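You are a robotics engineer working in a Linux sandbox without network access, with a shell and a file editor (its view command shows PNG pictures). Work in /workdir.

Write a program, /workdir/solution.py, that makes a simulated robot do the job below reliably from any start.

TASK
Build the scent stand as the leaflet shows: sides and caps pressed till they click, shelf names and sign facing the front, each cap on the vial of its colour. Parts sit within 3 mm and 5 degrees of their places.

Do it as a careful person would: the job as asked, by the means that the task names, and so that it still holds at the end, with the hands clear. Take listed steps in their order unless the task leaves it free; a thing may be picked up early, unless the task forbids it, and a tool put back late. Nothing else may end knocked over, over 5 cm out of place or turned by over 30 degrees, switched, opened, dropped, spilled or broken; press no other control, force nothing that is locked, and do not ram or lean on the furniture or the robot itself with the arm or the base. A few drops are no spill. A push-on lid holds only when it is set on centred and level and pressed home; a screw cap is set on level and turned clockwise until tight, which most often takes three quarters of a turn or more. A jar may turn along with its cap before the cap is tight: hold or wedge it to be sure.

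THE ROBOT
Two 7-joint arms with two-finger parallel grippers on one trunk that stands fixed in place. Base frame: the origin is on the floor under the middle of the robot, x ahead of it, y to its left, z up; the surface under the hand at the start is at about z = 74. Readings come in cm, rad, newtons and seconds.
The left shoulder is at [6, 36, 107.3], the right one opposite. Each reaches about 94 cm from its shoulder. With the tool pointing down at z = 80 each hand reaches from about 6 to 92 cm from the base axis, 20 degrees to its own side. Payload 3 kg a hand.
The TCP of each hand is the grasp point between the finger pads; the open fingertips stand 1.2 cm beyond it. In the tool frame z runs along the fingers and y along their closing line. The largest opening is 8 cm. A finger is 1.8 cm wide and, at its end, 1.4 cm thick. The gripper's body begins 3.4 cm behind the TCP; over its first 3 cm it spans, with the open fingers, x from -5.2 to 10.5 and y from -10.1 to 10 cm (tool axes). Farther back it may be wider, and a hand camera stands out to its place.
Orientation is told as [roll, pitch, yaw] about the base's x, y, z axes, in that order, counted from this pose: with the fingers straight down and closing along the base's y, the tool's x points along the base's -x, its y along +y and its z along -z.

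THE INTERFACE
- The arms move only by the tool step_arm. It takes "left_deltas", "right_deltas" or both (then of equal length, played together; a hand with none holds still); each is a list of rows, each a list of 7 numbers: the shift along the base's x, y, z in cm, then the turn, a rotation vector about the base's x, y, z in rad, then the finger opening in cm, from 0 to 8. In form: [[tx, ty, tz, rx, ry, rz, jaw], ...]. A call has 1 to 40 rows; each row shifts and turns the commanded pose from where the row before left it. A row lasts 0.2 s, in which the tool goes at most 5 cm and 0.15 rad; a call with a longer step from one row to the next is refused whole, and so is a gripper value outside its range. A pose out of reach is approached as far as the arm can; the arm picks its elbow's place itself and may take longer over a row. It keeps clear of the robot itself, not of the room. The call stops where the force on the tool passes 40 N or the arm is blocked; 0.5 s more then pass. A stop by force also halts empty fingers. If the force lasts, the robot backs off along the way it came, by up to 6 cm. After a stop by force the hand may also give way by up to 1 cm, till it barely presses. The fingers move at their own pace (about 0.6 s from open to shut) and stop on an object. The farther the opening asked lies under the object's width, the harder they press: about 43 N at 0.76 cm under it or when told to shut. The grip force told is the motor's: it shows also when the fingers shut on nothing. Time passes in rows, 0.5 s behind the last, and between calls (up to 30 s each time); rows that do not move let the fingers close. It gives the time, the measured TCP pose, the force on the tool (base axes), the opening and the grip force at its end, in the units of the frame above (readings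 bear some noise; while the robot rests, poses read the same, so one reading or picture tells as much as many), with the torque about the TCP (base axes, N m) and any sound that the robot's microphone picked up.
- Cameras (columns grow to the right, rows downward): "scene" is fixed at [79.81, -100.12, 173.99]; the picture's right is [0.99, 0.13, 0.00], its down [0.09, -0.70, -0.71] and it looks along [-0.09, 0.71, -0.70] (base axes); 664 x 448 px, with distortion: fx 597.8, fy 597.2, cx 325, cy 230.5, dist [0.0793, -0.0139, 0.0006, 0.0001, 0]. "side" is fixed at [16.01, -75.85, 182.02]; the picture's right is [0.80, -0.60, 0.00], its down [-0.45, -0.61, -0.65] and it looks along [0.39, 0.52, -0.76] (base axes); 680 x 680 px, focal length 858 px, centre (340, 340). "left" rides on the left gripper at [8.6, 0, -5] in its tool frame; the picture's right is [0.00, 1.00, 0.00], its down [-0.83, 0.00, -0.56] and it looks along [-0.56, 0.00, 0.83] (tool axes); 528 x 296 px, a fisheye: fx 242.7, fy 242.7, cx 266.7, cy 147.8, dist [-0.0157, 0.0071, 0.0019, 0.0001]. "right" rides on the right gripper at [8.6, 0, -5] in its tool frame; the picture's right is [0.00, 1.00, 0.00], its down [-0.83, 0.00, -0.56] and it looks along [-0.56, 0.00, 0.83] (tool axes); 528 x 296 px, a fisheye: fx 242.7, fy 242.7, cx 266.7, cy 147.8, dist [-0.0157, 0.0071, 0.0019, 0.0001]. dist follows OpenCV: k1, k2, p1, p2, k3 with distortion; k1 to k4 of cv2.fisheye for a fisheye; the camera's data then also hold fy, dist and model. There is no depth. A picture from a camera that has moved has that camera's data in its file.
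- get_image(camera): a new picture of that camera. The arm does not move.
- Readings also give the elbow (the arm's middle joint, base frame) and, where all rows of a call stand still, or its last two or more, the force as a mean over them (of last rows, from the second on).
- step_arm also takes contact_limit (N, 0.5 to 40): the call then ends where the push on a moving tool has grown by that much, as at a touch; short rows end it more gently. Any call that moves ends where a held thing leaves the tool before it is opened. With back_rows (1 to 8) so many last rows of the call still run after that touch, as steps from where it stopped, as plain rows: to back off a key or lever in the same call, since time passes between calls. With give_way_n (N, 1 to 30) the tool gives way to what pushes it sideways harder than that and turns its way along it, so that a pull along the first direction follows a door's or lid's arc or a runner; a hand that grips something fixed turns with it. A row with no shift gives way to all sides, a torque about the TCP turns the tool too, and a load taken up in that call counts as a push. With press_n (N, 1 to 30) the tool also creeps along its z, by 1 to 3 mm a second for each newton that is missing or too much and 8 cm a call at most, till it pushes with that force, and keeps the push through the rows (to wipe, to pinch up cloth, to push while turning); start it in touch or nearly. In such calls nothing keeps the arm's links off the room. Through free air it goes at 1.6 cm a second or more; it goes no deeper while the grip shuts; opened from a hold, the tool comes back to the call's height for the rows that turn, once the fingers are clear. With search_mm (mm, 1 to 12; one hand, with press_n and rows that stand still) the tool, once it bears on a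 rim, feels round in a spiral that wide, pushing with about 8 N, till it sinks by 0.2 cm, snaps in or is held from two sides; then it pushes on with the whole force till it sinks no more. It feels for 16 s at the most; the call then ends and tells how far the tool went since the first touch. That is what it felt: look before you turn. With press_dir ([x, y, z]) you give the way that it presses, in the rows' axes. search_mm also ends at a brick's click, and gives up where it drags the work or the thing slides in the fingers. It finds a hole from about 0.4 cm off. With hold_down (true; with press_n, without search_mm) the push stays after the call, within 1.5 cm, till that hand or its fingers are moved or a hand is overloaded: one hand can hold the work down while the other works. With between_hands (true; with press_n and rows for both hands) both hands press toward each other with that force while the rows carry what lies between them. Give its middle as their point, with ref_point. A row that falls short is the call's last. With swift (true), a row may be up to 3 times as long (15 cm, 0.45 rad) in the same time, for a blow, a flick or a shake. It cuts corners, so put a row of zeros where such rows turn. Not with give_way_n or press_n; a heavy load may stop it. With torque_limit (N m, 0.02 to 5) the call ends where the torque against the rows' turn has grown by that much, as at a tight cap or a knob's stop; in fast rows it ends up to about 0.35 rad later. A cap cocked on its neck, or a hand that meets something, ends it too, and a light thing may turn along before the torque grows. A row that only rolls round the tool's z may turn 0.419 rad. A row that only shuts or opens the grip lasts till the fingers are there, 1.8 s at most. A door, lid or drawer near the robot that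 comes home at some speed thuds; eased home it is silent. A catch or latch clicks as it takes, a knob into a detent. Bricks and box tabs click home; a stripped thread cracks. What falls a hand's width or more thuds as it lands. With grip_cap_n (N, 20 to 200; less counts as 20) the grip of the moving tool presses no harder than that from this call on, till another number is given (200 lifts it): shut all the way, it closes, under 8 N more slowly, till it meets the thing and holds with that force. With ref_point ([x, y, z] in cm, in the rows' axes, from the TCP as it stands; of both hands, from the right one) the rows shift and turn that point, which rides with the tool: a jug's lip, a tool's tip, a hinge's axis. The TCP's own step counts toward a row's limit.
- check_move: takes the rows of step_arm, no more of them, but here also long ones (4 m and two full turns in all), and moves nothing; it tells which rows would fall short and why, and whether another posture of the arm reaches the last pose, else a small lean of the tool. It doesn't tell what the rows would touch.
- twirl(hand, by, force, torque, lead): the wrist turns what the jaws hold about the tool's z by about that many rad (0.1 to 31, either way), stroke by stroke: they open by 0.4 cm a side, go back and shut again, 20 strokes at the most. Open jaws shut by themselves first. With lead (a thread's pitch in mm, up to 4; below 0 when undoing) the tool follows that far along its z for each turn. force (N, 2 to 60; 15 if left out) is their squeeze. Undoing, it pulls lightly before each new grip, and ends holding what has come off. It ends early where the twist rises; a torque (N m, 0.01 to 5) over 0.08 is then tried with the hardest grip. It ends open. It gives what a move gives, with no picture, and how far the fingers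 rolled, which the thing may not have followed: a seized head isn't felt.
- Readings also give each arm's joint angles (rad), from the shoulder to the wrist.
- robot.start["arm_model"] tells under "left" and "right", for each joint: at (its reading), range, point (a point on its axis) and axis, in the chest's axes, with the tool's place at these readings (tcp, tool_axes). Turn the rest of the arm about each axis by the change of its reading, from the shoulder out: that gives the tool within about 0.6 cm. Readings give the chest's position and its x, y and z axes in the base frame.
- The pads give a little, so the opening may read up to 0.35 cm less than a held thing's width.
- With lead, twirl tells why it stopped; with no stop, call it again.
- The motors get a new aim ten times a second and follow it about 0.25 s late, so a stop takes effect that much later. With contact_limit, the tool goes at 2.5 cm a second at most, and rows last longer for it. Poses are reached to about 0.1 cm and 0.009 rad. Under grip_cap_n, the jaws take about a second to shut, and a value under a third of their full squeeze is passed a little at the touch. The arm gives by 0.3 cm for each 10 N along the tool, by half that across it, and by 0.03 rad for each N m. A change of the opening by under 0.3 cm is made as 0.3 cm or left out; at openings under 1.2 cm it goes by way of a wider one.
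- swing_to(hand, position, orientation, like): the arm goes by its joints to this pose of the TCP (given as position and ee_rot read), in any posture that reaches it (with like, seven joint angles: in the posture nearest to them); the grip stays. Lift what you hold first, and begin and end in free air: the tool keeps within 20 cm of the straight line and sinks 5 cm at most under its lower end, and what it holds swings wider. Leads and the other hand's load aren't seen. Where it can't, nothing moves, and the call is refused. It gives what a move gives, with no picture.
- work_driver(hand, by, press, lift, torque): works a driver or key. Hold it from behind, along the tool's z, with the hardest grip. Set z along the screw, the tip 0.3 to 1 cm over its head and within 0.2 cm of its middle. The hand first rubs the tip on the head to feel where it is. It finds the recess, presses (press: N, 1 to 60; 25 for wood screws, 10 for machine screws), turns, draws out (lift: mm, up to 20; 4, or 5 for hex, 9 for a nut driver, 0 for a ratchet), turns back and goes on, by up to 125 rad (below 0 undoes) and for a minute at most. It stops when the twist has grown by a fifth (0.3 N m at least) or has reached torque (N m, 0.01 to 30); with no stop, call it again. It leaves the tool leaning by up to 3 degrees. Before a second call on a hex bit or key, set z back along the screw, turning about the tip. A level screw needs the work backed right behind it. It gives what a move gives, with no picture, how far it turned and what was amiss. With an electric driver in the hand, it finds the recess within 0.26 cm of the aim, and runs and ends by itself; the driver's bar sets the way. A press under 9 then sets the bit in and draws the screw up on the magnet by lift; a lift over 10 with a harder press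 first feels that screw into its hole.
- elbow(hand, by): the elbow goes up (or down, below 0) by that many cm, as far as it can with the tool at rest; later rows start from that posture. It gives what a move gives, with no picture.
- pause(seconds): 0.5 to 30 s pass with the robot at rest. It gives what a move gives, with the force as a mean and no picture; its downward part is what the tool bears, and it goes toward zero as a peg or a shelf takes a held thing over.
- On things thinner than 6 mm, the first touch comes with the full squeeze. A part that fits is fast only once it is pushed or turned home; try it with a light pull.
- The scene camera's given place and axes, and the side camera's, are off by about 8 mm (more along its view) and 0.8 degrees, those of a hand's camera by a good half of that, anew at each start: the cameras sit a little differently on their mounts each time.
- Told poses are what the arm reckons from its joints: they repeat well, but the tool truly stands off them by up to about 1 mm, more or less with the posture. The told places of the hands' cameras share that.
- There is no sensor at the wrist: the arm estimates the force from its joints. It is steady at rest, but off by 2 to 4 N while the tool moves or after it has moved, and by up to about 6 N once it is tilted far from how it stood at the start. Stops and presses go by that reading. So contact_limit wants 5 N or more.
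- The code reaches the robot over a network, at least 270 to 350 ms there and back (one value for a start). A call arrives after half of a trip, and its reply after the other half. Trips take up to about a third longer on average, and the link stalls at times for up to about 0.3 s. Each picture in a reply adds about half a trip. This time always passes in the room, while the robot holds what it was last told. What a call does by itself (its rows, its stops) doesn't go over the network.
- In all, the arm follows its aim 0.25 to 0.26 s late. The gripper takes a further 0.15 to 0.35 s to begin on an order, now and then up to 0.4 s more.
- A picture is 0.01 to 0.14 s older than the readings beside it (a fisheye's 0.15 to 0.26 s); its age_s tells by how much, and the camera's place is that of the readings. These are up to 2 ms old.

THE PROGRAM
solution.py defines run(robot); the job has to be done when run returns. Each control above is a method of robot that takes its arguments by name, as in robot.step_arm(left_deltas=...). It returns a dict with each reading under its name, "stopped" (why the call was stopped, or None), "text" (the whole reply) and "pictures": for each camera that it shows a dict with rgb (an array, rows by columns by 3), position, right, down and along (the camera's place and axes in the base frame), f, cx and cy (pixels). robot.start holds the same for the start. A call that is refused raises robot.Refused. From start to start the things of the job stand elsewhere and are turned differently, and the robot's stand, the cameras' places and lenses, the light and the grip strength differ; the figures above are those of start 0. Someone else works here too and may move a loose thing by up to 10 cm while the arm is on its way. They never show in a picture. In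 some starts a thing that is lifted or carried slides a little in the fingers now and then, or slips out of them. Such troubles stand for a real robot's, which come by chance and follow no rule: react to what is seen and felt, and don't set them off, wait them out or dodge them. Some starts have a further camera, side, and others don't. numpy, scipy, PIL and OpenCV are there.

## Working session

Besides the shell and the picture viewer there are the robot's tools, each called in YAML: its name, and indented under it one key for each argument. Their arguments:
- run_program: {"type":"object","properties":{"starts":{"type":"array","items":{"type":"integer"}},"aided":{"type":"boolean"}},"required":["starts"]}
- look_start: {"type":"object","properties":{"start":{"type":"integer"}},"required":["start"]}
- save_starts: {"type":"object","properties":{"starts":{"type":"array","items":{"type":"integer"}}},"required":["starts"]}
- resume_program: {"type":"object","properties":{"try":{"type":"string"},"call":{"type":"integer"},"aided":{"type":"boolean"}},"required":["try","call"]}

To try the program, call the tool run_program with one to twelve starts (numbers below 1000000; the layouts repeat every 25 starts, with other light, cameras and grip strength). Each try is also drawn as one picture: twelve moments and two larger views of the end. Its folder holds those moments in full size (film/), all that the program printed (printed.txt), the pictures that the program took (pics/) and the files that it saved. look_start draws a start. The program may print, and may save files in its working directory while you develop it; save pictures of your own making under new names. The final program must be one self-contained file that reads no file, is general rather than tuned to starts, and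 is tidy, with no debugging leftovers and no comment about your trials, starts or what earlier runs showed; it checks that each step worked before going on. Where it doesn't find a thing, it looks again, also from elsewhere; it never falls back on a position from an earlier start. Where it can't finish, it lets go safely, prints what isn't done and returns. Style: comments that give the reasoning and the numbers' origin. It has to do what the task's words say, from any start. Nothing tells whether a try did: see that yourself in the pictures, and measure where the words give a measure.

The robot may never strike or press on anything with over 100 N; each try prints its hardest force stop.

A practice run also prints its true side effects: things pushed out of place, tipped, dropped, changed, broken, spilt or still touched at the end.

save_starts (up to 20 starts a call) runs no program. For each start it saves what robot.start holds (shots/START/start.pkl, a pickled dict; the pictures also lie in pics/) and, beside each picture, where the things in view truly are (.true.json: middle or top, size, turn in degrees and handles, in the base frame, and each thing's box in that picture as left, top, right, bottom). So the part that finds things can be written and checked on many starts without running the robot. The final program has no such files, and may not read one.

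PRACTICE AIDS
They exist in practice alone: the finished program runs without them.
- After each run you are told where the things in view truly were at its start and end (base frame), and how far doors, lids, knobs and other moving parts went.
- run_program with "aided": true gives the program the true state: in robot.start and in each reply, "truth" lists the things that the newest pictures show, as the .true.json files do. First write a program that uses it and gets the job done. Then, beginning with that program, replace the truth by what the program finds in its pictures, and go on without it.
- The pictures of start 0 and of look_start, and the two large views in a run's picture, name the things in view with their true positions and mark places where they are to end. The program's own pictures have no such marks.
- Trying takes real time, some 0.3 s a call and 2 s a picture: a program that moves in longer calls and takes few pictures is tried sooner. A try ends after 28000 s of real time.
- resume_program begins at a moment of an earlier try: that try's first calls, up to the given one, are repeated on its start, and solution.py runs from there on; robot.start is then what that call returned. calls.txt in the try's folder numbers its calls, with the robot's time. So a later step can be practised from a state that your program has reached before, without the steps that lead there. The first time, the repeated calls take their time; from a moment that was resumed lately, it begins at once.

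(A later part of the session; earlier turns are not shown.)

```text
right (40, 2, 104) None [-0.   -0.02  0.02] [ 0.003 -0.004  0.   ] ease 2.26 roll 0.94 0.95 bend 0.77 0.77 [ 13. -31. 139.] [12.9, -30.69, 138.8]
right (64, -6, 106) None [ 0.01 -0.01  0.02] [-0.002  0.002 -0.003] ease 0.85 roll 1.72 1.76 bend 1.04 1.04 [ 25. -26. 131.] [26.11, -26.62, 131.28]
right (62, 42, 108) None [-0.01  0.03  0.06] [ 0.001  0.002 -0.002] ease 3.24 roll -1.16 -1.13 bend 1.02 1.03 [ 19. -35. 137.] [19.5, -36.41, 137.01]
right (80, 12, 112) None [0.   0.02 0.05] [0.002 0.001 0.001] ease 3.12 roll -2.41 -2.28 bend 0.99 1.03 [ 26. -28. 132.] [27.29, -31.59, 131.69]
left (32, 22, 116) None [0.   0.03 0.09] [0. 0. 0.] ease 1.87 roll -0.29 -0.24 bend 1.57 1.58 [  4.  37. 140.] [2.9, 34.69, 139.8]
left (52, 22, 118) None [0.02 0.01 0.06] [ 0.002  0.002 -0.005] ease 3.36 roll -0.22 -0.24 bend 1.59 1.59 [ 19.  33. 137.] [19.59, 33.61, 136.91]
left (40, 2, 104) None [-0.03 -0.07  0.05] [ 0.002 -0.001  0.001] ease 2.26 roll -0.94 -0.96 bend 0.77 0.78 [ 13.  31. 139.] [13.0, 30.71, 138.82]
left (64, -6, 106) None [-0.03 -0.02  0.09] [-0.002 -0.002  0.002] ease 0.85 roll -1.72 -1.79 bend 1.04 1.03 [ 25.  26. 131.] [26.51, 27.6, 131.3]
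left (62, 42, 108) None [ 0.02 -0.15  0.02] [-0.002 -0.003 -0.002] ease 3.24 roll 1.16 1.12 bend 1.02 1.02 [ 19.  35. 137.] [19.6, 36.91, 136.99]
left (80, 12, 112) None [-0.01 -0.18  0.08] [ 0.002  0.002 -0.002] ease 3.12 roll 2.41 2.25 bend 0.99 1.06 [ 26.  28. 132.] [27.79, 32.5, 131.42]

start 9: the program ran to its end; ended at 59 s after 29 calls; force stops 0; side effects: none; picture: runs/005_start9/film.png
truly, at the start (base frame, cm): stand board middle [61.8, -2.2, 74.9], turned -93.0 degrees; brown shelf middle [64.2, 22.6, 74.9], turned 11.0 degrees; orange vial middle [79.6, -31.0, 76.9], turned 16.0 degrees; blue vial middle [63.4, -23.4, 76.9], turned 2.0 degrees; pink shelf middle [77.5, -2.3, 74.9], turned -96.0 degrees; red vial middle [62.9, -36.5, 76.9], turned -7.0 degrees; purple vial middle [76.1, -24.6, 76.9], turned 154.0 degrees; cream shelf middle [58.8, 13.4, 74.9], turned -1.0 degrees; yellow vial middle [63.7, -30.9, 76.9], turned 10.0 degrees; green vial middle [69.5, -26.5, 76.9], turned 61.0 degrees; name board middle [62.0, -18.0, 76.1], turned 180.0 degrees; stepped side middle [69.5, 38.4, 82.5], turned -88.0 degrees; stepped side middle [69.6, 32.4, 82.5], turned -88.0 degrees; orange cap middle [43.8, -29.1, 74.9], turned -174.0 degrees; blue cap middle [69.8, -39.2, 74.9], turned -124.0 degrees; red cap middle [47.3, -12.6, 74.9], turned -78.0 degrees
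truly, at the end (base frame, cm): stand board middle [61.8, -2.2, 74.9], turned -93.0 degrees; brown shelf middle [64.2, 22.6, 74.9], turned 11.0 degrees; orange vial middle [79.6, -31.0, 76.9], turned 16.0 degrees; blue vial middle [63.4, -23.4, 76.9], turned 2.0 degrees; pink shelf middle [77.5, -2.3, 74.9], turned -96.0 degrees; red vial middle [62.9, -36.5, 76.9], turned -7.0 degrees; purple vial middle [76.1, -24.6, 76.9], turned 154.0 degrees; cream shelf middle [58.8, 13.4, 74.9], turned -1.0 degrees; yellow vial middle [63.7, -30.9, 76.9], turned 10.0 degrees; green vial middle [69.5, -26.5, 76.9], turned 61.0 degrees; name board middle [62.0, -18.0, 76.1], turned 180.0 degrees; stepped side middle [69.5, 38.4, 82.5], turned -88.0 degrees; stepped side middle [69.6, 32.4, 82.5], turned -88.0 degrees; orange cap middle [43.8, -29.1, 74.9], turned -174.0 degrees; blue cap middle [69.8, -39.2, 74.9], turned -124.0 degrees; red cap middle [47.3, -12.6, 74.9], turned -78.0 degrees
left 32.659647885425834 39.27143745777585 0.2116025836501461 20.702782000000003 8.79492307204287 [-2.07803301  3.64664699]
right 32.663150491035 39.276174711903906 0.21150941249272662 20.698678 8.802291085388225 [-3.64824807  2.07643193]
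None
right (32, 22, 116) None [-0.14 -0.02  0.05] [-0.002  0.003  0.001] ease 1.87 roll 0.29 0.25 bend 1.57 1.58 [  4. -37. 140.] [3.08, -35.29, 139.81]
right (52, 22, 118) None [ 0.01  0.   -0.1 ] [ 0.004  0.003 -0.003] ease 3.36 roll 0.22 0.23 bend 1.59 1.59 [ 19. -33. 137.] [19.58, -33.33, 136.89]
right (40, 2, 104) None [-0.02 -0.02 -0.01] [ 0.004  0.001 -0.003] ease 2.26 roll 0.94 0.95 bend 0.77 0.77 [ 13. -31. 139.] [12.89, -30.7, 138.8]
right (64, -6, 106) None [-0.04  0.02 -0.  ] [0.002 0.003 0.002] ease 0.85 roll 1.72 1.77 bend 1.04 1.04 [ 25. -26. 131.] [26.3, -27.12, 131.31]
right (62, 42, 108) None [-0.08 -0.    0.04] [0.002 0.005 0.003] ease 3.24 roll -1.16 -1.13 bend 1.02 1.03 [ 20. -35. 137.] [19.62, -36.71, 137.01]
right (80, 12, 112) None [0.   0.06 0.01] [-0.004  0.005  0.002] ease 3.12 roll -2.41 -2.27 bend 0.99 1.05 [ 26. -28. 132.] [27.62, -32.0, 131.51]
left (32, 22, 116) None [0.01 0.03 0.05] [ 0.004  0.003 -0.004] ease 1.87 roll -0.29 -0.25 bend 1.57 1.58 [  4.  37. 140.] [3.2, 35.2, 139.79]
left (52, 22, 118) None [ 0.09  0.07 -0.01] [ 0.     0.002 -0.004] ease 3.36 roll -0.22 -0.23 bend 1.59 1.59 [ 19.  33. 137.] [19.62, 33.3, 136.89]
left (40, 2, 104) None [ 0.05  0.03 -0.01] [0.002 0.002 0.001] ease 2.26 roll -0.94 -0.95 bend 0.77 0.78 [ 13.  31. 139.] [13.0, 30.7, 138.8]
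left (64, -6, 106) None [-0.07 -0.    0.11] [-0.001  0.001 -0.004] ease 0.85 roll -1.72 -1.77 bend 1.04 1.04 [ 25.  26. 131.] [26.3, 27.19, 131.3]
left (62, 42, 108) None [-0.06 -0.05  0.08] [-0.001 -0.003 -0.   ] ease 3.24 roll 1.16 1.12 bend 1.02 1.02 [ 20.  35. 137.] [19.4, 36.69, 137.1]
left (80, 12, 112) None [ 0.   -0.08  0.12] [-0.001 -0.002  0.002] ease 3.12 roll 2.41 2.26 bend 0.99 1.04 [ 26.  28. 132.] [27.49, 32.1, 131.6]

start 10: the program ran to its end; ended at 60 s after 29 calls; force stops 0; side effects: none; picture: runs/005_start10/film.png
truly, at the start (base frame, cm): stand board middle [67.0, -8.3, 74.9], turned -94.0 degrees; brown shelf middle [67.0, 16.0, 74.9], turned 2.0 degrees; orange vial middle [80.1, -36.1, 76.9], turned 15.0 degrees; blue vial middle [74.8, -28.7, 76.9], turned 16.0 degrees; pink shelf middle [84.2, -7.6, 74.9], turned -87.0 degrees; red vial middle [72.3, -40.3, 76.9], turned 13.0 degrees; purple vial middle [72.5, -47.7, 76.9], turned 103.0 degrees; cream shelf middle [71.9, 9.1, 74.9], turned 0.0 degrees; yellow vial middle [73.7, -35.1, 76.9], turned 6.0 degrees; green vial middle [85.8, -31.8, 76.9], turned -6.0 degrees; name board middle [77.2, -24.0, 76.1], turned -179.0 degrees; stepped side middle [71.6, 31.5, 82.5], turned -127.0 degrees; stepped side middle [68.0, 26.7, 82.5], turned -127.0 degrees; orange cap middle [51.3, -31.5, 74.9], turned -77.0 degrees; blue cap middle [65.8, -43.7, 74.9], turned -103.0 degrees; red cap middle [56.4, -23.3, 74.9], turned -93.0 degrees
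truly, at the end (base frame, cm): stand board middle [67.0, -8.3, 74.9], turned -94.0 degrees; brown shelf middle [67.0, 16.0, 74.9], turned 2.0 degrees; orange vial middle [80.1, -36.1, 76.9], turned 15.0 degrees; blue vial middle [74.8, -28.7, 76.9], turned 16.0 degrees; pink shelf middle [84.2, -7.6, 74.9], turned -87.0 degrees; red vial middle [72.3, -40.3, 76.9], turned 13.0 degrees; purple vial middle [72.5, -47.7, 76.9], turned 103.0 degrees; cream shelf middle [71.9, 9.1, 74.9], turned 0.0 degrees; yellow vial middle [73.7, -35.1, 76.9], turned 6.0 degrees; green vial middle [85.8, -31.8, 76.9], turned -6.0 degrees; name board middle [77.2, -24.0, 76.1], turned -179.0 degrees; stepped side middle [71.6, 31.5, 82.5], turned -127.0 degrees; stepped side middle [68.0, 26.7, 82.5], turned -127.0 degrees; orange cap middle [51.3, -31.5, 74.9], turned -77.0 degrees; blue cap middle [65.8, -43.7, 74.9], turned -103.0 degrees; red cap middle [56.4, -23.3, 74.9], turned -93.0 degrees
left 32.662420302237244 39.27996181260873 0.21141306929059608 20.692803 8.796978807294353 [-2.07712255  3.64755745]
right 32.655085362007554 39.27656044003853 0.21162642931851433 20.700080000000003 8.808899201353144 [-3.64833622  2.07634378]
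None
right (32, 22, 116) None [-0.04 -0.04 -0.01] [-0.004 -0.002 -0.001] ease 1.87 roll 0.29 0.26 bend 1.57 1.57 [  4. -37. 140.] [3.1, -35.31, 139.8]
right (52, 22, 118) None [ 0.05  0.05 -0.04] [-0.     0.005  0.002] ease 3.36 roll 0.22 0.23 bend 1.59 1.60 [ 19. -33. 137.] [19.69, -33.31, 136.8]
right (40, 2, 104) None [-0.03  0.04 -0.01] [-0.005  0.    -0.001] ease 2.26 roll 0.94 0.95 bend 0.77 0.78 [ 13. -31. 139.] [13.01, -30.69, 138.81]
right (64, -6, 106) None [-0.    0.   -0.09] [-0.002  0.001  0.   ] ease 0.85 roll 1.72 1.78 bend 1.04 1.04 [ 25. -26. 131.] [26.32, -27.09, 131.21]
right (62, 42, 108) None [0.   0.02 0.02] [ 0.001 -0.003  0.   ] ease 3.24 roll -1.16 -1.13 bend 1.02 1.02 [ 19. -35. 137.] [19.52, -36.7, 136.99]
right (80, 12, 112) None [0.01 0.06 0.01] [-0.002  0.002 -0.   ] ease 3.12 roll -2.41 -2.26 bend 0.99 1.04 [ 26. -28. 132.] [27.6, -32.07, 131.49]
left (32, 22, 116) None [0.06 0.06 0.05] [-0.003  0.001 -0.001] ease 1.87 roll -0.29 -0.27 bend 1.57 1.57 [  4.  37. 140.] [3.4, 36.1, 139.91]
left (52, 22, 118) None [-0.02 -0.01  0.07] [-0.002  0.002 -0.003] ease 3.36 roll -0.22 -0.22 bend 1.59 1.59 [ 19.  33. 137.] [19.39, 33.01, 136.89]
left (40, 2, 104) None [ 0.1   0.03 -0.02] [ 0.    -0.    -0.004] ease 2.26 roll -0.94 -0.94 bend 0.77 0.78 [ 13.  31. 139.] [12.99, 30.7, 138.7]
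left (64, -6, 106) None [0.15 0.02 0.05] [-0.002 -0.003  0.   ] ease 0.85 roll -1.72 -1.75 bend 1.04 1.04 [ 25.  26. 131.] [26.0, 26.5, 131.31]
left (62, 42, 108) None [0.06 0.01 0.07] [-0.001  0.002 -0.005] ease 3.24 roll 1.16 1.14 bend 1.02 1.03 [ 20.  35. 137.] [19.6, 36.3, 137.01]
left (80, 12, 112) None [ 0.11 -0.02  0.07] [ 0.002 -0.    -0.003] ease 3.12 roll 2.41 2.29 bend 0.99 1.04 [ 26.  28. 132.] [27.29, 31.49, 131.6]

start 11: the program ran to its end; ended at 58 s after 29 calls; force stops 0; side effects: none; picture: runs/005_start11/film.png
truly, at the start (base frame, cm): stand board middle [62.2, 2.3, 74.9], turned -90.0 degrees; brown shelf middle [61.5, 26.0, 74.9], turned 0.0 degrees; orange vial middle [67.1, -13.3, 76.9], turned -38.0 degrees; blue vial middle [64.6, -20.1, 76.9], turned 57.0 degrees; pink shelf middle [76.3, 2.0, 74.9], turned -90.0 degrees; red vial middle [73.4, -26.4, 76.9], turned -19.0 degrees; purple vial middle [70.7, -34.1, 76.9], turned -11.0 degrees; cream shelf middle [60.0, 18.4, 74.9], turned 5.0 degrees; yellow vial middle [64.0, -28.3, 76.9], turned -16.0 degrees; green vial middle [75.0, -20.5, 76.9], turned 1.0 degrees; name board middle [51.7, -14.2, 76.1], turned -176.0 degrees; stepped side middle [56.1, 40.7, 82.5], turned -59.0 degrees; stepped side middle [59.2, 35.6, 82.5], turned -59.0 degrees; orange cap middle [42.3, -23.9, 74.9], turned -160.0 degrees; blue cap middle [62.4, -33.3, 74.9], turned -98.0 degrees; red cap middle [47.2, -7.5, 74.9], turned 52.0 degrees
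truly, at the end (base frame, cm): stand board middle [62.2, 2.3, 74.9], turned -90.0 degrees; brown shelf middle [61.5, 26.0, 74.9], turned 0.0 degrees; orange vial middle [67.1, -13.3, 76.9], turned -38.0 degrees; blue vial middle [64.6, -20.1, 76.9], turned 57.0 degrees; pink shelf middle [76.3, 2.0, 74.9], turned -90.0 degrees; red vial middle [73.4, -26.4, 76.9], turned -19.0 degrees; purple vial middle [70.7, -34.1, 76.9], turned -11.0 degrees; cream shelf middle [60.0, 18.4, 74.9], turned 5.0 degrees; yellow vial middle [64.0, -28.3, 76.9], turned -16.0 degrees; green vial middle [75.0, -20.5, 76.9], turned 1.0 degrees; name board middle [51.7, -14.2, 76.1], turned -176.0 degrees; stepped side middle [56.1, 40.7, 82.5], turned -59.0 degrees; stepped side middle [59.2, 35.6, 82.5], turned -59.0 degrees; orange cap middle [42.3, -23.9, 74.9], turned -160.0 degrees; blue cap middle [62.4, -33.3, 74.9], turned -98.0 degrees; red cap middle [47.2, -7.5, 74.9], turned 52.0 degrees
left 32.65635313380844 39.27505187775059 0.2116485007504515 20.701162000000004 8.805773721579948 [-2.07684993  3.64783007]
right 32.65845219847383 39.28185713532394 0.21193350327266816 20.699914 8.792365012304083 [-3.64732465  2.07735535]
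None
right (32, 22, 116) None [0.03 0.   0.02] [ 0.    -0.005  0.   ] ease 1.87 roll 0.29 0.25 bend 1.57 1.57 [  4. -37. 140.] [3.0, -35.19, 139.79]
right (52, 22, 118) None [ 0.1  -0.06 -0.03] [ 0.002  0.005 -0.001] ease 3.36 roll 0.22 0.23 bend 1.59 1.60 [ 19. -33. 137.] [19.71, -33.4, 136.79]
right (40, 2, 104) None [-0.01  0.04  0.02] [-0.003  0.001  0.001] ease 2.26 roll 0.94 0.95 bend 0.77 0.78 [ 13. -31. 139.] [12.99, -30.71, 138.8]
right (64, -6, 106) None [0.01 0.04 0.01] [-0.     0.002 -0.005] ease 0.85 roll 1.72 1.79 bend 1.04 1.04 [ 25. -26. 131.] [26.4, -27.19, 131.2]
right (62, 42, 108) None [0.04 0.03 0.04] [ 0.006 -0.    -0.004] ease 3.24 roll -1.16 -1.12 bend 1.02 1.02 [ 20. -35. 137.] [19.61, -36.8, 136.99]
right (80, 12, 112) None [-0.02  0.13  0.01] [-0.005 -0.002  0.001] ease 3.12 roll -2.41 -2.26 bend 0.99 1.04 [ 26. -28. 132.] [27.51, -32.09, 131.51]
left (32, 22, 116) None [-0.06 -0.06  0.03] [ 0.003 -0.002 -0.004] ease 1.87 roll -0.29 -0.23 bend 1.57 1.58 [  4.  37. 140.] [2.8, 34.4, 139.8]
left (52, 22, 118) None [ 0.08  0.03 -0.02] [0.005 0.005 0.   ] ease 3.36 roll -0.22 -0.25 bend 1.59 1.60 [ 19.  33. 137.] [19.8, 33.71, 136.8]
left (40, 2, 104) None [-0.01 -0.05  0.01] [ 0.004 -0.003  0.004] ease 2.26 roll -0.94 -0.96 bend 0.77 0.78 [ 13.  31. 139.] [12.99, 30.71, 138.8]
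left (64, -6, 106) None [-0.   -0.03  0.01] [0.    0.002 0.004] ease 0.85 roll -1.72 -1.80 bend 1.04 1.04 [ 25.  26. 131.] [26.7, 27.73, 131.21]
left (62, 42, 108) None [-0.06 -0.05  0.06] [-0.002 -0.001 -0.002] ease 3.24 roll 1.16 1.12 bend 1.02 1.02 [ 19.  35. 137.] [19.5, 37.1, 136.98]
left (80, 12, 112) None [ 0.04 -0.05  0.04] [0.001 0.004 0.002] ease 3.12 roll 2.41 2.23 bend 0.99 1.07 [ 26.  28. 132.] [28.2, 33.1, 131.09]
```

```bash
cd /workdir; ls runs; cat runs/*_start5/printed.txt | cut -c1-200
```

```text
003_start0
004_start0
005_start0
005_start1
005_start10
005_start11
005_start2
005_start3
005_start4
005_start5
005_start6
005_start7
005_start8
005_start9
left 32.657455504065226 39.27277046504359 0.2116083150670107 20.699626 8.801618291303026 [-2.07745199  3.64722801]
right 32.66009338627188 39.27673738996151 0.2115203439702231 20.698246 8.804985357672095 [-3.64780566  2.07687434]
None
right (32, 22, 116) None [-0.12  0.01  0.04] [-0.003  0.     0.003] ease 1.87 roll 0.29 0.03 bend 1.57 1.65 [  4. -37. 140.] [0.9, -26.6, 138.21]
right (52, 22, 118) None [-0.    0.02  0.01] [-0.003 -0.    -0.001] ease 3.36 roll 0.22 0.36 bend 1.59 1.59 [ 19. -33. 137.] [20.7, -37.68, 136.4]
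right (40, 2, 104) None [-0.04  0.01  0.01] [ 0.     0.002 -0.001] ease 2.26 roll 0.94 0.97 bend 0.77 0.78 [ 13. -31. 139.] [13.3, -31.2, 138.81]
right (64, -6, 106) None [-0.08 -0.05 -0.03] [-0.001  0.005  0.001] ease 0.85 roll 1.72 1.98 bend 1.04 1.07 [ 25. -26. 131.] [29.61, -32.7, 129.72]
right (62, 42, 108) None [-0.04  0.04  0.02] [-0.002  0.001  0.002] ease 3.24 roll -1.16 -0.82 bend 1.02 1.14 [ 19. -35. 137.] [20.7, -47.23, 134.2]
right (80, 12, 112) None [-0.08  0.05  0.1 ] [ 0.001 -0.002  0.004] ease 3.12 roll -2.41 -2.02 bend 0.99 1.28 [ 26. -28. 132.] [32.2, -40.0, 126.39]
left (32, 22, 116) None [0.01 0.1  0.07] [-0.002 -0.002 -0.   ] ease 1.87 roll -0.29 -0.26 bend 1.57 1.57 [  4.  37. 140.] [3.1, 35.61, 139.79]
left (52, 22, 118) None [ 0.02  0.   -0.04] [0.002 0.004 0.002] ease 3.36 roll -0.22 -0.23 bend 1.59 1.59 [ 19.  33. 137.] [19.5, 33.21, 136.89]
left (40, 2, 104) None [ 0.12  0.12 -0.04] [-0.002  0.001 -0.002] ease 2.26 roll -0.94 -0.94 bend 0.77 0.77 [ 13.  31. 139.] [13.0, 30.7, 138.81]
left (64, -6, 106) None [ 0.04 -0.01  0.03] [0.    0.003 0.002] ease 0.85 roll -1.72 -1.77 bend 1.04 1.04 [ 25.  26. 131.] [26.19, 26.92, 131.3]
left (62, 42, 108) None [ 0.   -0.07  0.02] [-0.003 -0.    -0.003] ease 3.24 roll 1.16 1.13 bend 1.02 1.02 [ 20.  35. 137.] [19.5, 36.59, 136.99]
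left (80, 12, 112) None [-0.01 -0.08  0.09] [ 0.001 -0.005 -0.003] ease 3.12 roll 2.41 2.27 bend 0.99 1.03 [ 26.  28. 132.] [27.31, 31.91, 131.71]
```

```bash
cd /workdir; ls; ls src exp runs; cat src/10_geometry.py src/20_parts.py
```

```text
exp
mont.py
pics
runs
shots
solution.py
src
start0
truth.py
up.py
v
exp:
base0.py
dims.py
fit0.pkl
geo.py
ortho.py
survey.py

runs:
003_start0
004_start0
005_start0
005_start1
005_start10
005_start11
005_start2
005_start3
005_start4
005_start5
005_start6
005_start7
005_start8
005_start9

src:
10_geometry.py
20_parts.py
50_arm.py
import itertools
from collections import namedtuple

import cv2
import numpy as np
from scipy import ndimage
from scipy.spatial import cKDTree
from scipy.spatial.transform import Rotation

# ---------------------------------------------------------------------------
# Poses: 4 x 4 matrices, lengths in cm
# ---------------------------------------------------------------------------

UP = np.array([0.0, 0.0, 1.0])
TABLE = 74.0  # height of the table top, as the robot's description gives it
FINGERS_DOWN = np.diag([-1.0, 1.0, -1.0])  # tool axes at roll = pitch = yaw = 0


def pose(place=(0, 0, 0), axes=np.eye(3)):
    matrix = np.eye(4)
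    matrix[:3, :3], matrix[:3, 3] = axes, place
    return matrix


def inverse(matrix):
    return pose(-matrix[:3, 3] @ matrix[:3, :3], matrix[:3, :3].T)


def apply(matrix, points):
    return np.asarray(points) @ matrix[:3, :3].T + matrix[:3, 3]


def shifted(matrix, by):
    return pose(matrix[:3, 3] + by, matrix[:3, :3])


def turn(vector):
    """Rotation matrix of a rotation vector (rad)."""
    return cv2.Rodrigues(np.asarray(vector, float))[0]


def turn_between(start, end):
    """Rotation vector, in the base's axes, that takes one pose's axes to another's."""
    return Rotation.from_matrix(end[:3, :3] @ start[:3, :3].T).as_rotvec()


def about(axis, degrees):
    return turn(np.eye(3)['xyz'.index(axis)] * np.radians(degrees))


def heading_of(vector):
    return np.degrees(np.arctan2(vector[1], vector[0]))


def angle_between(first, second):
    return np.degrees(np.arccos(np.clip(unit(first) @ unit(second), -1, 1)))


def unit(vectors):
    return vectors / (np.linalg.norm(vectors, axis=-1, keepdims=True) + 1e-12)


def tool_axes(heading, lean=0.0):
    """Tool axes whose camera looks toward `heading`, the fingers leaning that way by `lean`.

    The fingers always close level.  A positive lean lowers the hand camera, a negative one raises it.
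    """
    return about('z', heading) @ about('y', -lean) @ FINGERS_DOWN


def spaced(low, high, step):
    """Evenly spaced numbers from low to high, ends included, at most `step` apart."""
    return np.linspace(low, high, max(2, int(np.ceil((high - low) / step - 1e-9)) + 1))


def box_distance(points, low, high):
    """Signed distance of points from a box that lies along the axes."""
    excess = np.maximum(np.asarray(low) - points, points - np.asarray(high))
    return np.linalg.norm(np.maximum(excess, 0), axis=-1) + np.minimum(excess.max(axis=-1), 0)


# ---------------------------------------------------------------------------
# The kit: shapes of its parts and what the leaflet asks for
# ---------------------------------------------------------------------------

class Shape:
    """A part in its own frame: solids (to hide and to hit things), visible edges and coloured skin."""

    EDGE_STEP = 0.4  # spacing of edge samples: about 3 px from the usual viewing distance
    SKIN_STEP = 0.6  # spacing of skin samples: finer than the thinnest piece of the gripper

    def __init__(self, kind):
        self.kind = kind
        self.boxes, self.rods, self.edges, self.faces = [], [], [], []

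    def line(self, start, end):
        start, end = np.array(start, float), np.array(end, float)
        length = np.linalg.norm(end - start)
        inset = min(0.3, 0.3 * length)  # corners are rounded and blurred
        along = spaced(inset, length - inset, self.EDGE_STEP)[:, None]
        self.edges.append((start + along * unit(end - start), unit(end - start) + 0 * along))

    def loop(self, corners):
        for start, end in zip(corners, corners[1:] + corners[:1]):
            self.line(start, end)

    def rectangle(self, x, half_x, half_y, z):
        self.loop([(x + i * half_x, j * half_y, z) for i, j in ((-1, -1), (1, -1), (1, 1), (-1, 1))])

    def ring(self, x, y, radius, z):
        angle = np.linspace(0, 2 * np.pi, max(12, int(20 * radius)), endpoint=False)
        cos, sin = np.cos(angle), np.sin(angle)
        self.edges.append((np.c_[x + radius * cos, y + radius * sin, z + 0 * cos], np.c_[-sin, cos, 0 * cos]))

    def block(self, half_x, half_y, height, colour):
        """A box that stands on z = 0, with all its edges."""
        self.box((-half_x, -half_y, 0), (half_x, half_y, height), colour)
        self.rectangle(0, half_x, half_y, 0)
        self.rectangle(0, half_x, half_y, height)
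        for x, y in itertools.product((-half_x, half_x), (-half_y, half_y)):
            self.line((x, y, 0), (x, y, height))

    def box(self, low, high, colour):
        self.boxes.append((np.array(low, float), np.array(high, float)))
        for axis, (sign, level) in itertools.product(range(3), ((-1, low), (1, high))):
            ticks = [[level[k]] if k == axis else spaced(low[k], high[k], self.SKIN_STEP) for k in range(3)]
            points = np.array(list(itertools.product(*ticks)))
            self.faces.append((points, sign * np.eye(3)[axis] + 0 * points, colour))

    def rod(self, x, y, radius, bottom, top, colour, top_colour=None):
        """A cylinder along z; its outline depends on the view, so it has no fixed edges."""
        self.rods.append((x, y, radius, bottom, top))
        angle = np.linspace(0, 2 * np.pi, max(6, int(12 * radius)), endpoint=False)
        outward = np.c_[np.cos(angle), np.sin(angle), 0 * angle]
        for z in spaced(bottom, top, self.SKIN_STEP):
            self.faces.append(((x, y, z) + radius * outward, outward, colour))
        disc = np.vstack([np.zeros((1, 3))] + [r * outward for r in spaced(0, radius, self.SKIN_STEP)[1:-1]])
        self.faces.append(((x, y, top) + disc, UP + 0 * disc, top_colour or colour))
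        self.faces.append(((x, y, bottom) + disc, 0 * disc - UP, colour))

    def finish(self):
        self.edge_points = np.vstack([points for points, _ in self.edges])
        self.edge_tangents = np.vstack([tangents for _, tangents in self.edges])
        self.edge_numbers = np.concatenate([[k] * len(points) for k, (points, _) in enumerate(self.edges)])
        skin = np.vstack([points for points, _, _ in self.faces])
        normals = np.vstack([normals for _, normals, _ in self.faces])
        colours = np.concatenate([[colour] * len(points) for points, _, colour in self.faces])
        outside = self.distance(skin + 0.05 * normals) > 0
        self.skin, self.normals, self.colours = skin[outside], normals[outside], colours[outside]
        self.low, self.high = self.skin.min(axis=0), self.skin.max(axis=0)
        self.middle = (self.low + self.high) / 2
        self.radius = np.linalg.norm(self.high - self.middle)
        return self

    def distance(self, points):
        """Signed distance of points from the solid."""
        distances = [box_distance(points, low, high) for low, high in self.boxes]
        for x, y, radius, bottom, top in self.rods:
            radial = np.stack([np.hypot(points[..., 0] - x, points[..., 1] - y), points[..., 2]], axis=-1)
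            distances.append(box_distance(radial, (-radius, bottom), (radius, top)))
        return np.min(distances, axis=0)

    def outline(self, eye):
        """Edge samples seen from `eye` (in this frame): points, tangents and the number of each edge."""
        points, tangents, numbers = [self.edge_points], [self.edge_tangents], [self.edge_numbers]
        for k, (x, y, radius, bottom, top) in enumerate(self.rods):
            toward = np.arctan2(eye[1] - y, eye[0] - x)
            spread = np.arccos(min(1.0, radius / (np.hypot(eye[0] - x, eye[1] - y) + 1e-9)))
            heights = spaced(bottom + 0.25, top - 0.25, self.EDGE_STEP)[:, None]
            for j, angle in enumerate((toward - spread, toward + spread)):
                points.append((x + radius * np.cos(angle), y + radius * np.sin(angle), 0) + heights * UP)
                tangents.append(UP + 0 * heights)
                numbers.append(np.full(len(heights), len(self.edges) + 2 * k + j))
        return np.vstack(points), np.vstack(tangents), np.concatenate(numbers)

    def hides(self, eye, points, shrink=0.03):
        """Which of the sight lines from `eye` to the points pass through the solid."""
        rays = points - eye + 1e-9
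        hidden = np.zeros(len(points), bool)
        for low, high in self.boxes:
            first, second = (low + shrink - eye) / rays, (high - shrink - eye) / rays
            enter, leave = np.minimum(first, second).max(axis=1), np.maximum(first, second).min(axis=1)
            hidden |= np.maximum(enter, 0) < np.minimum(leave, 1)
        for x, y, radius, bottom, top in self.rods:
            offset = eye[:2] - (x, y)
            square = (rays[:, :2] ** 2).sum(axis=1)
            nearest = -(rays[:, :2] @ offset) / square
            half = np.sqrt(np.maximum(nearest ** 2 - (offset @ offset - (radius - shrink) ** 2) / square, 0))
            first, second = (bottom + shrink - eye[2]) / rays[:, 2], (top - shrink - eye[2]) / rays[:, 2]
            enter = np.maximum(nearest - half, np.minimum(first, second))
            leave = np.minimum(nearest + half, np.maximum(first, second))
            hidden |= np.maximum(enter, 0) < np.minimum(leave, 1)
        return hidden


# Sizes of the kit in cm, measured on its parts.  Every part's frame has x to the right and y to the
# back, as seen from the stand's front, and its origin in the middle of the face that it stands on.
PLANK = 1.8            # thickness of the board and the shelves
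SIDE_X = 8.5           # the slots, and so the sides and all pegs, stand this far from the middle
TENON = 1.0            # a side's tenon reaches this far into its slot
STEP_FRONTS = (-8.7, -3.5, 1.7, 6.9)  # three steps and the post
STEP_TOPS = (1.85, 4.85, 7.85, 13.6)
PEG_YS = (-6.1, -0.9, 4.3, 7.8)
PEG = 1.2              # height of a peg
POCKET_X, POCKET_RADIUS, POCKET_DEPTH = 4.0, 1.6, 1.0
VIAL_HEIGHT = 5.9
CAP_HEIGHT = 1.8
CAP_OVERLAP = 1.2      # a cap that is home reaches this far down the neck
RACK_HEIGHT, RACK_SLOT_X = 1.6, 3.0

# The leaflet, from the lowest shelf in front to the highest: the shelf, its left vial, its right vial.
LEAFLET = (('brown', 'orange', 'blue'), ('pink', 'red', 'purple'), ('cream', 'yellow', 'green'))


def board_shape():
    shape = Shape('board')
    shape.block(10.95, 9.45, PLANK, 'walnut')  # 22 x 19 less the bevel
    for x in (-SIDE_X, SIDE_X):
        shape.rectangle(x, 0.7, 4.12, PLANK)
    shape.loop([(-2.15, -5.95, PLANK), (2.15, -5.95, PLANK), (0, -8.4, PLANK)])  # the arrow at the front
    return shape.finish()


def rack_shape():
    shape = Shape('rack')
    shape.block(4.6, 6.0, RACK_HEIGHT, 'oak')
    return shape.finish()


def side_shape():
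    shape = Shape('side')
    profile = [(STEP_FRONTS[0], 0)]
    for front, back, top, peg_y in zip(STEP_FRONTS, STEP_FRONTS[1:] + (8.7,), STEP_TOPS, PEG_YS):
        shape.box((-0.6, front, 0), (0.6, back, top), 'beech')
        shape.rod(0, peg_y, 0.37, top, top + PEG, 'oak')
        shape.ring(0, peg_y, 0.37, top + PEG)
        profile += [(front, top), (back, top)]
    profile.append((8.7, 0))
    shape.box((-0.6, -4, -TENON), (0.6, 4, 0), 'beech')
    for x in (-0.6, 0.6):
        shape.loop([(x, y, z) for y, z in profile + [(4, 0), (4, -TENON), (-4, -TENON), (-4, 0)]])
    for y, z in profile:
        shape.line((-0.6, y, z), (0.6, y, z))
    return shape.finish()


def shelf_shape(colour):
    shape = Shape('shelf')
    shape.block(10.97, 2.39, PLANK, colour)
    for sign in (-1, 1):
        shape.ring(sign * SIDE_X, 0, 0.43, PLANK)
        shape.ring(sign * SIDE_X, 0, 0.43, 0)
        shape.ring(sign * POCKET_X, 0, POCKET_RADIUS, PLANK)
    return shape.finish()


def sign_shape():
    shape = Shape('sign')
    shape.block(10.96, 0.89, 4.2, 'black')
    return shape.finish()


def vial_shape(colour):
    shape = Shape('vial')
    shape.rod(0, 0, 1.5, 0, 4.3, colour, 'glass')  # as far as the label reaches
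    shape.rod(0, 0, 0.9, 4.3, VIAL_HEIGHT - 0.03, 'glass', 'white')
    shape.ring(0, 0, 1.5, 4.3)
    shape.ring(0, 0, 0.73, VIAL_HEIGHT)  # the white stopper
    shape.ring(0, 0, 1.5, 0)
    return shape.finish()


def cap_shape(colour):
    shape = Shape('cap')
    shape.rod(0, 0, 1.33, 0, CAP_HEIGHT - 0.08, colour)  # the top's rim is bevelled
    shape.ring(0, 0, 1.3, CAP_HEIGHT - 0.06)
    shape.ring(0, 0, 1.33, 0)
    return shape.finish()


class Thing:
    """A part of the kit, with all that is known about where it is and where it belongs."""

    def __init__(self, name, shape):
        self.name, self.shape, self.kind = name, shape, shape.kind
        self.pose = None
        self.round = self.kind in ('vial', 'cap')

    @property
    def middle(self):
        return apply(self.pose, self.shape.middle)


def make_kit():
    things = [Thing('board', board_shape()), Thing('rack', rack_shape()), Thing('sign', sign_shape())]
    things += [Thing(name, side_shape()) for name in ('first side', 'second side')]
    for shelf, *scents in LEAFLET:
        things.append(Thing(shelf + ' shelf', shelf_shape(shelf)))
        for scent in scents:
            things += [Thing(scent + ' vial', vial_shape(scent)), Thing(scent + ' cap', cap_shape(scent))]
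    return {thing.name: thing for thing in things}
```

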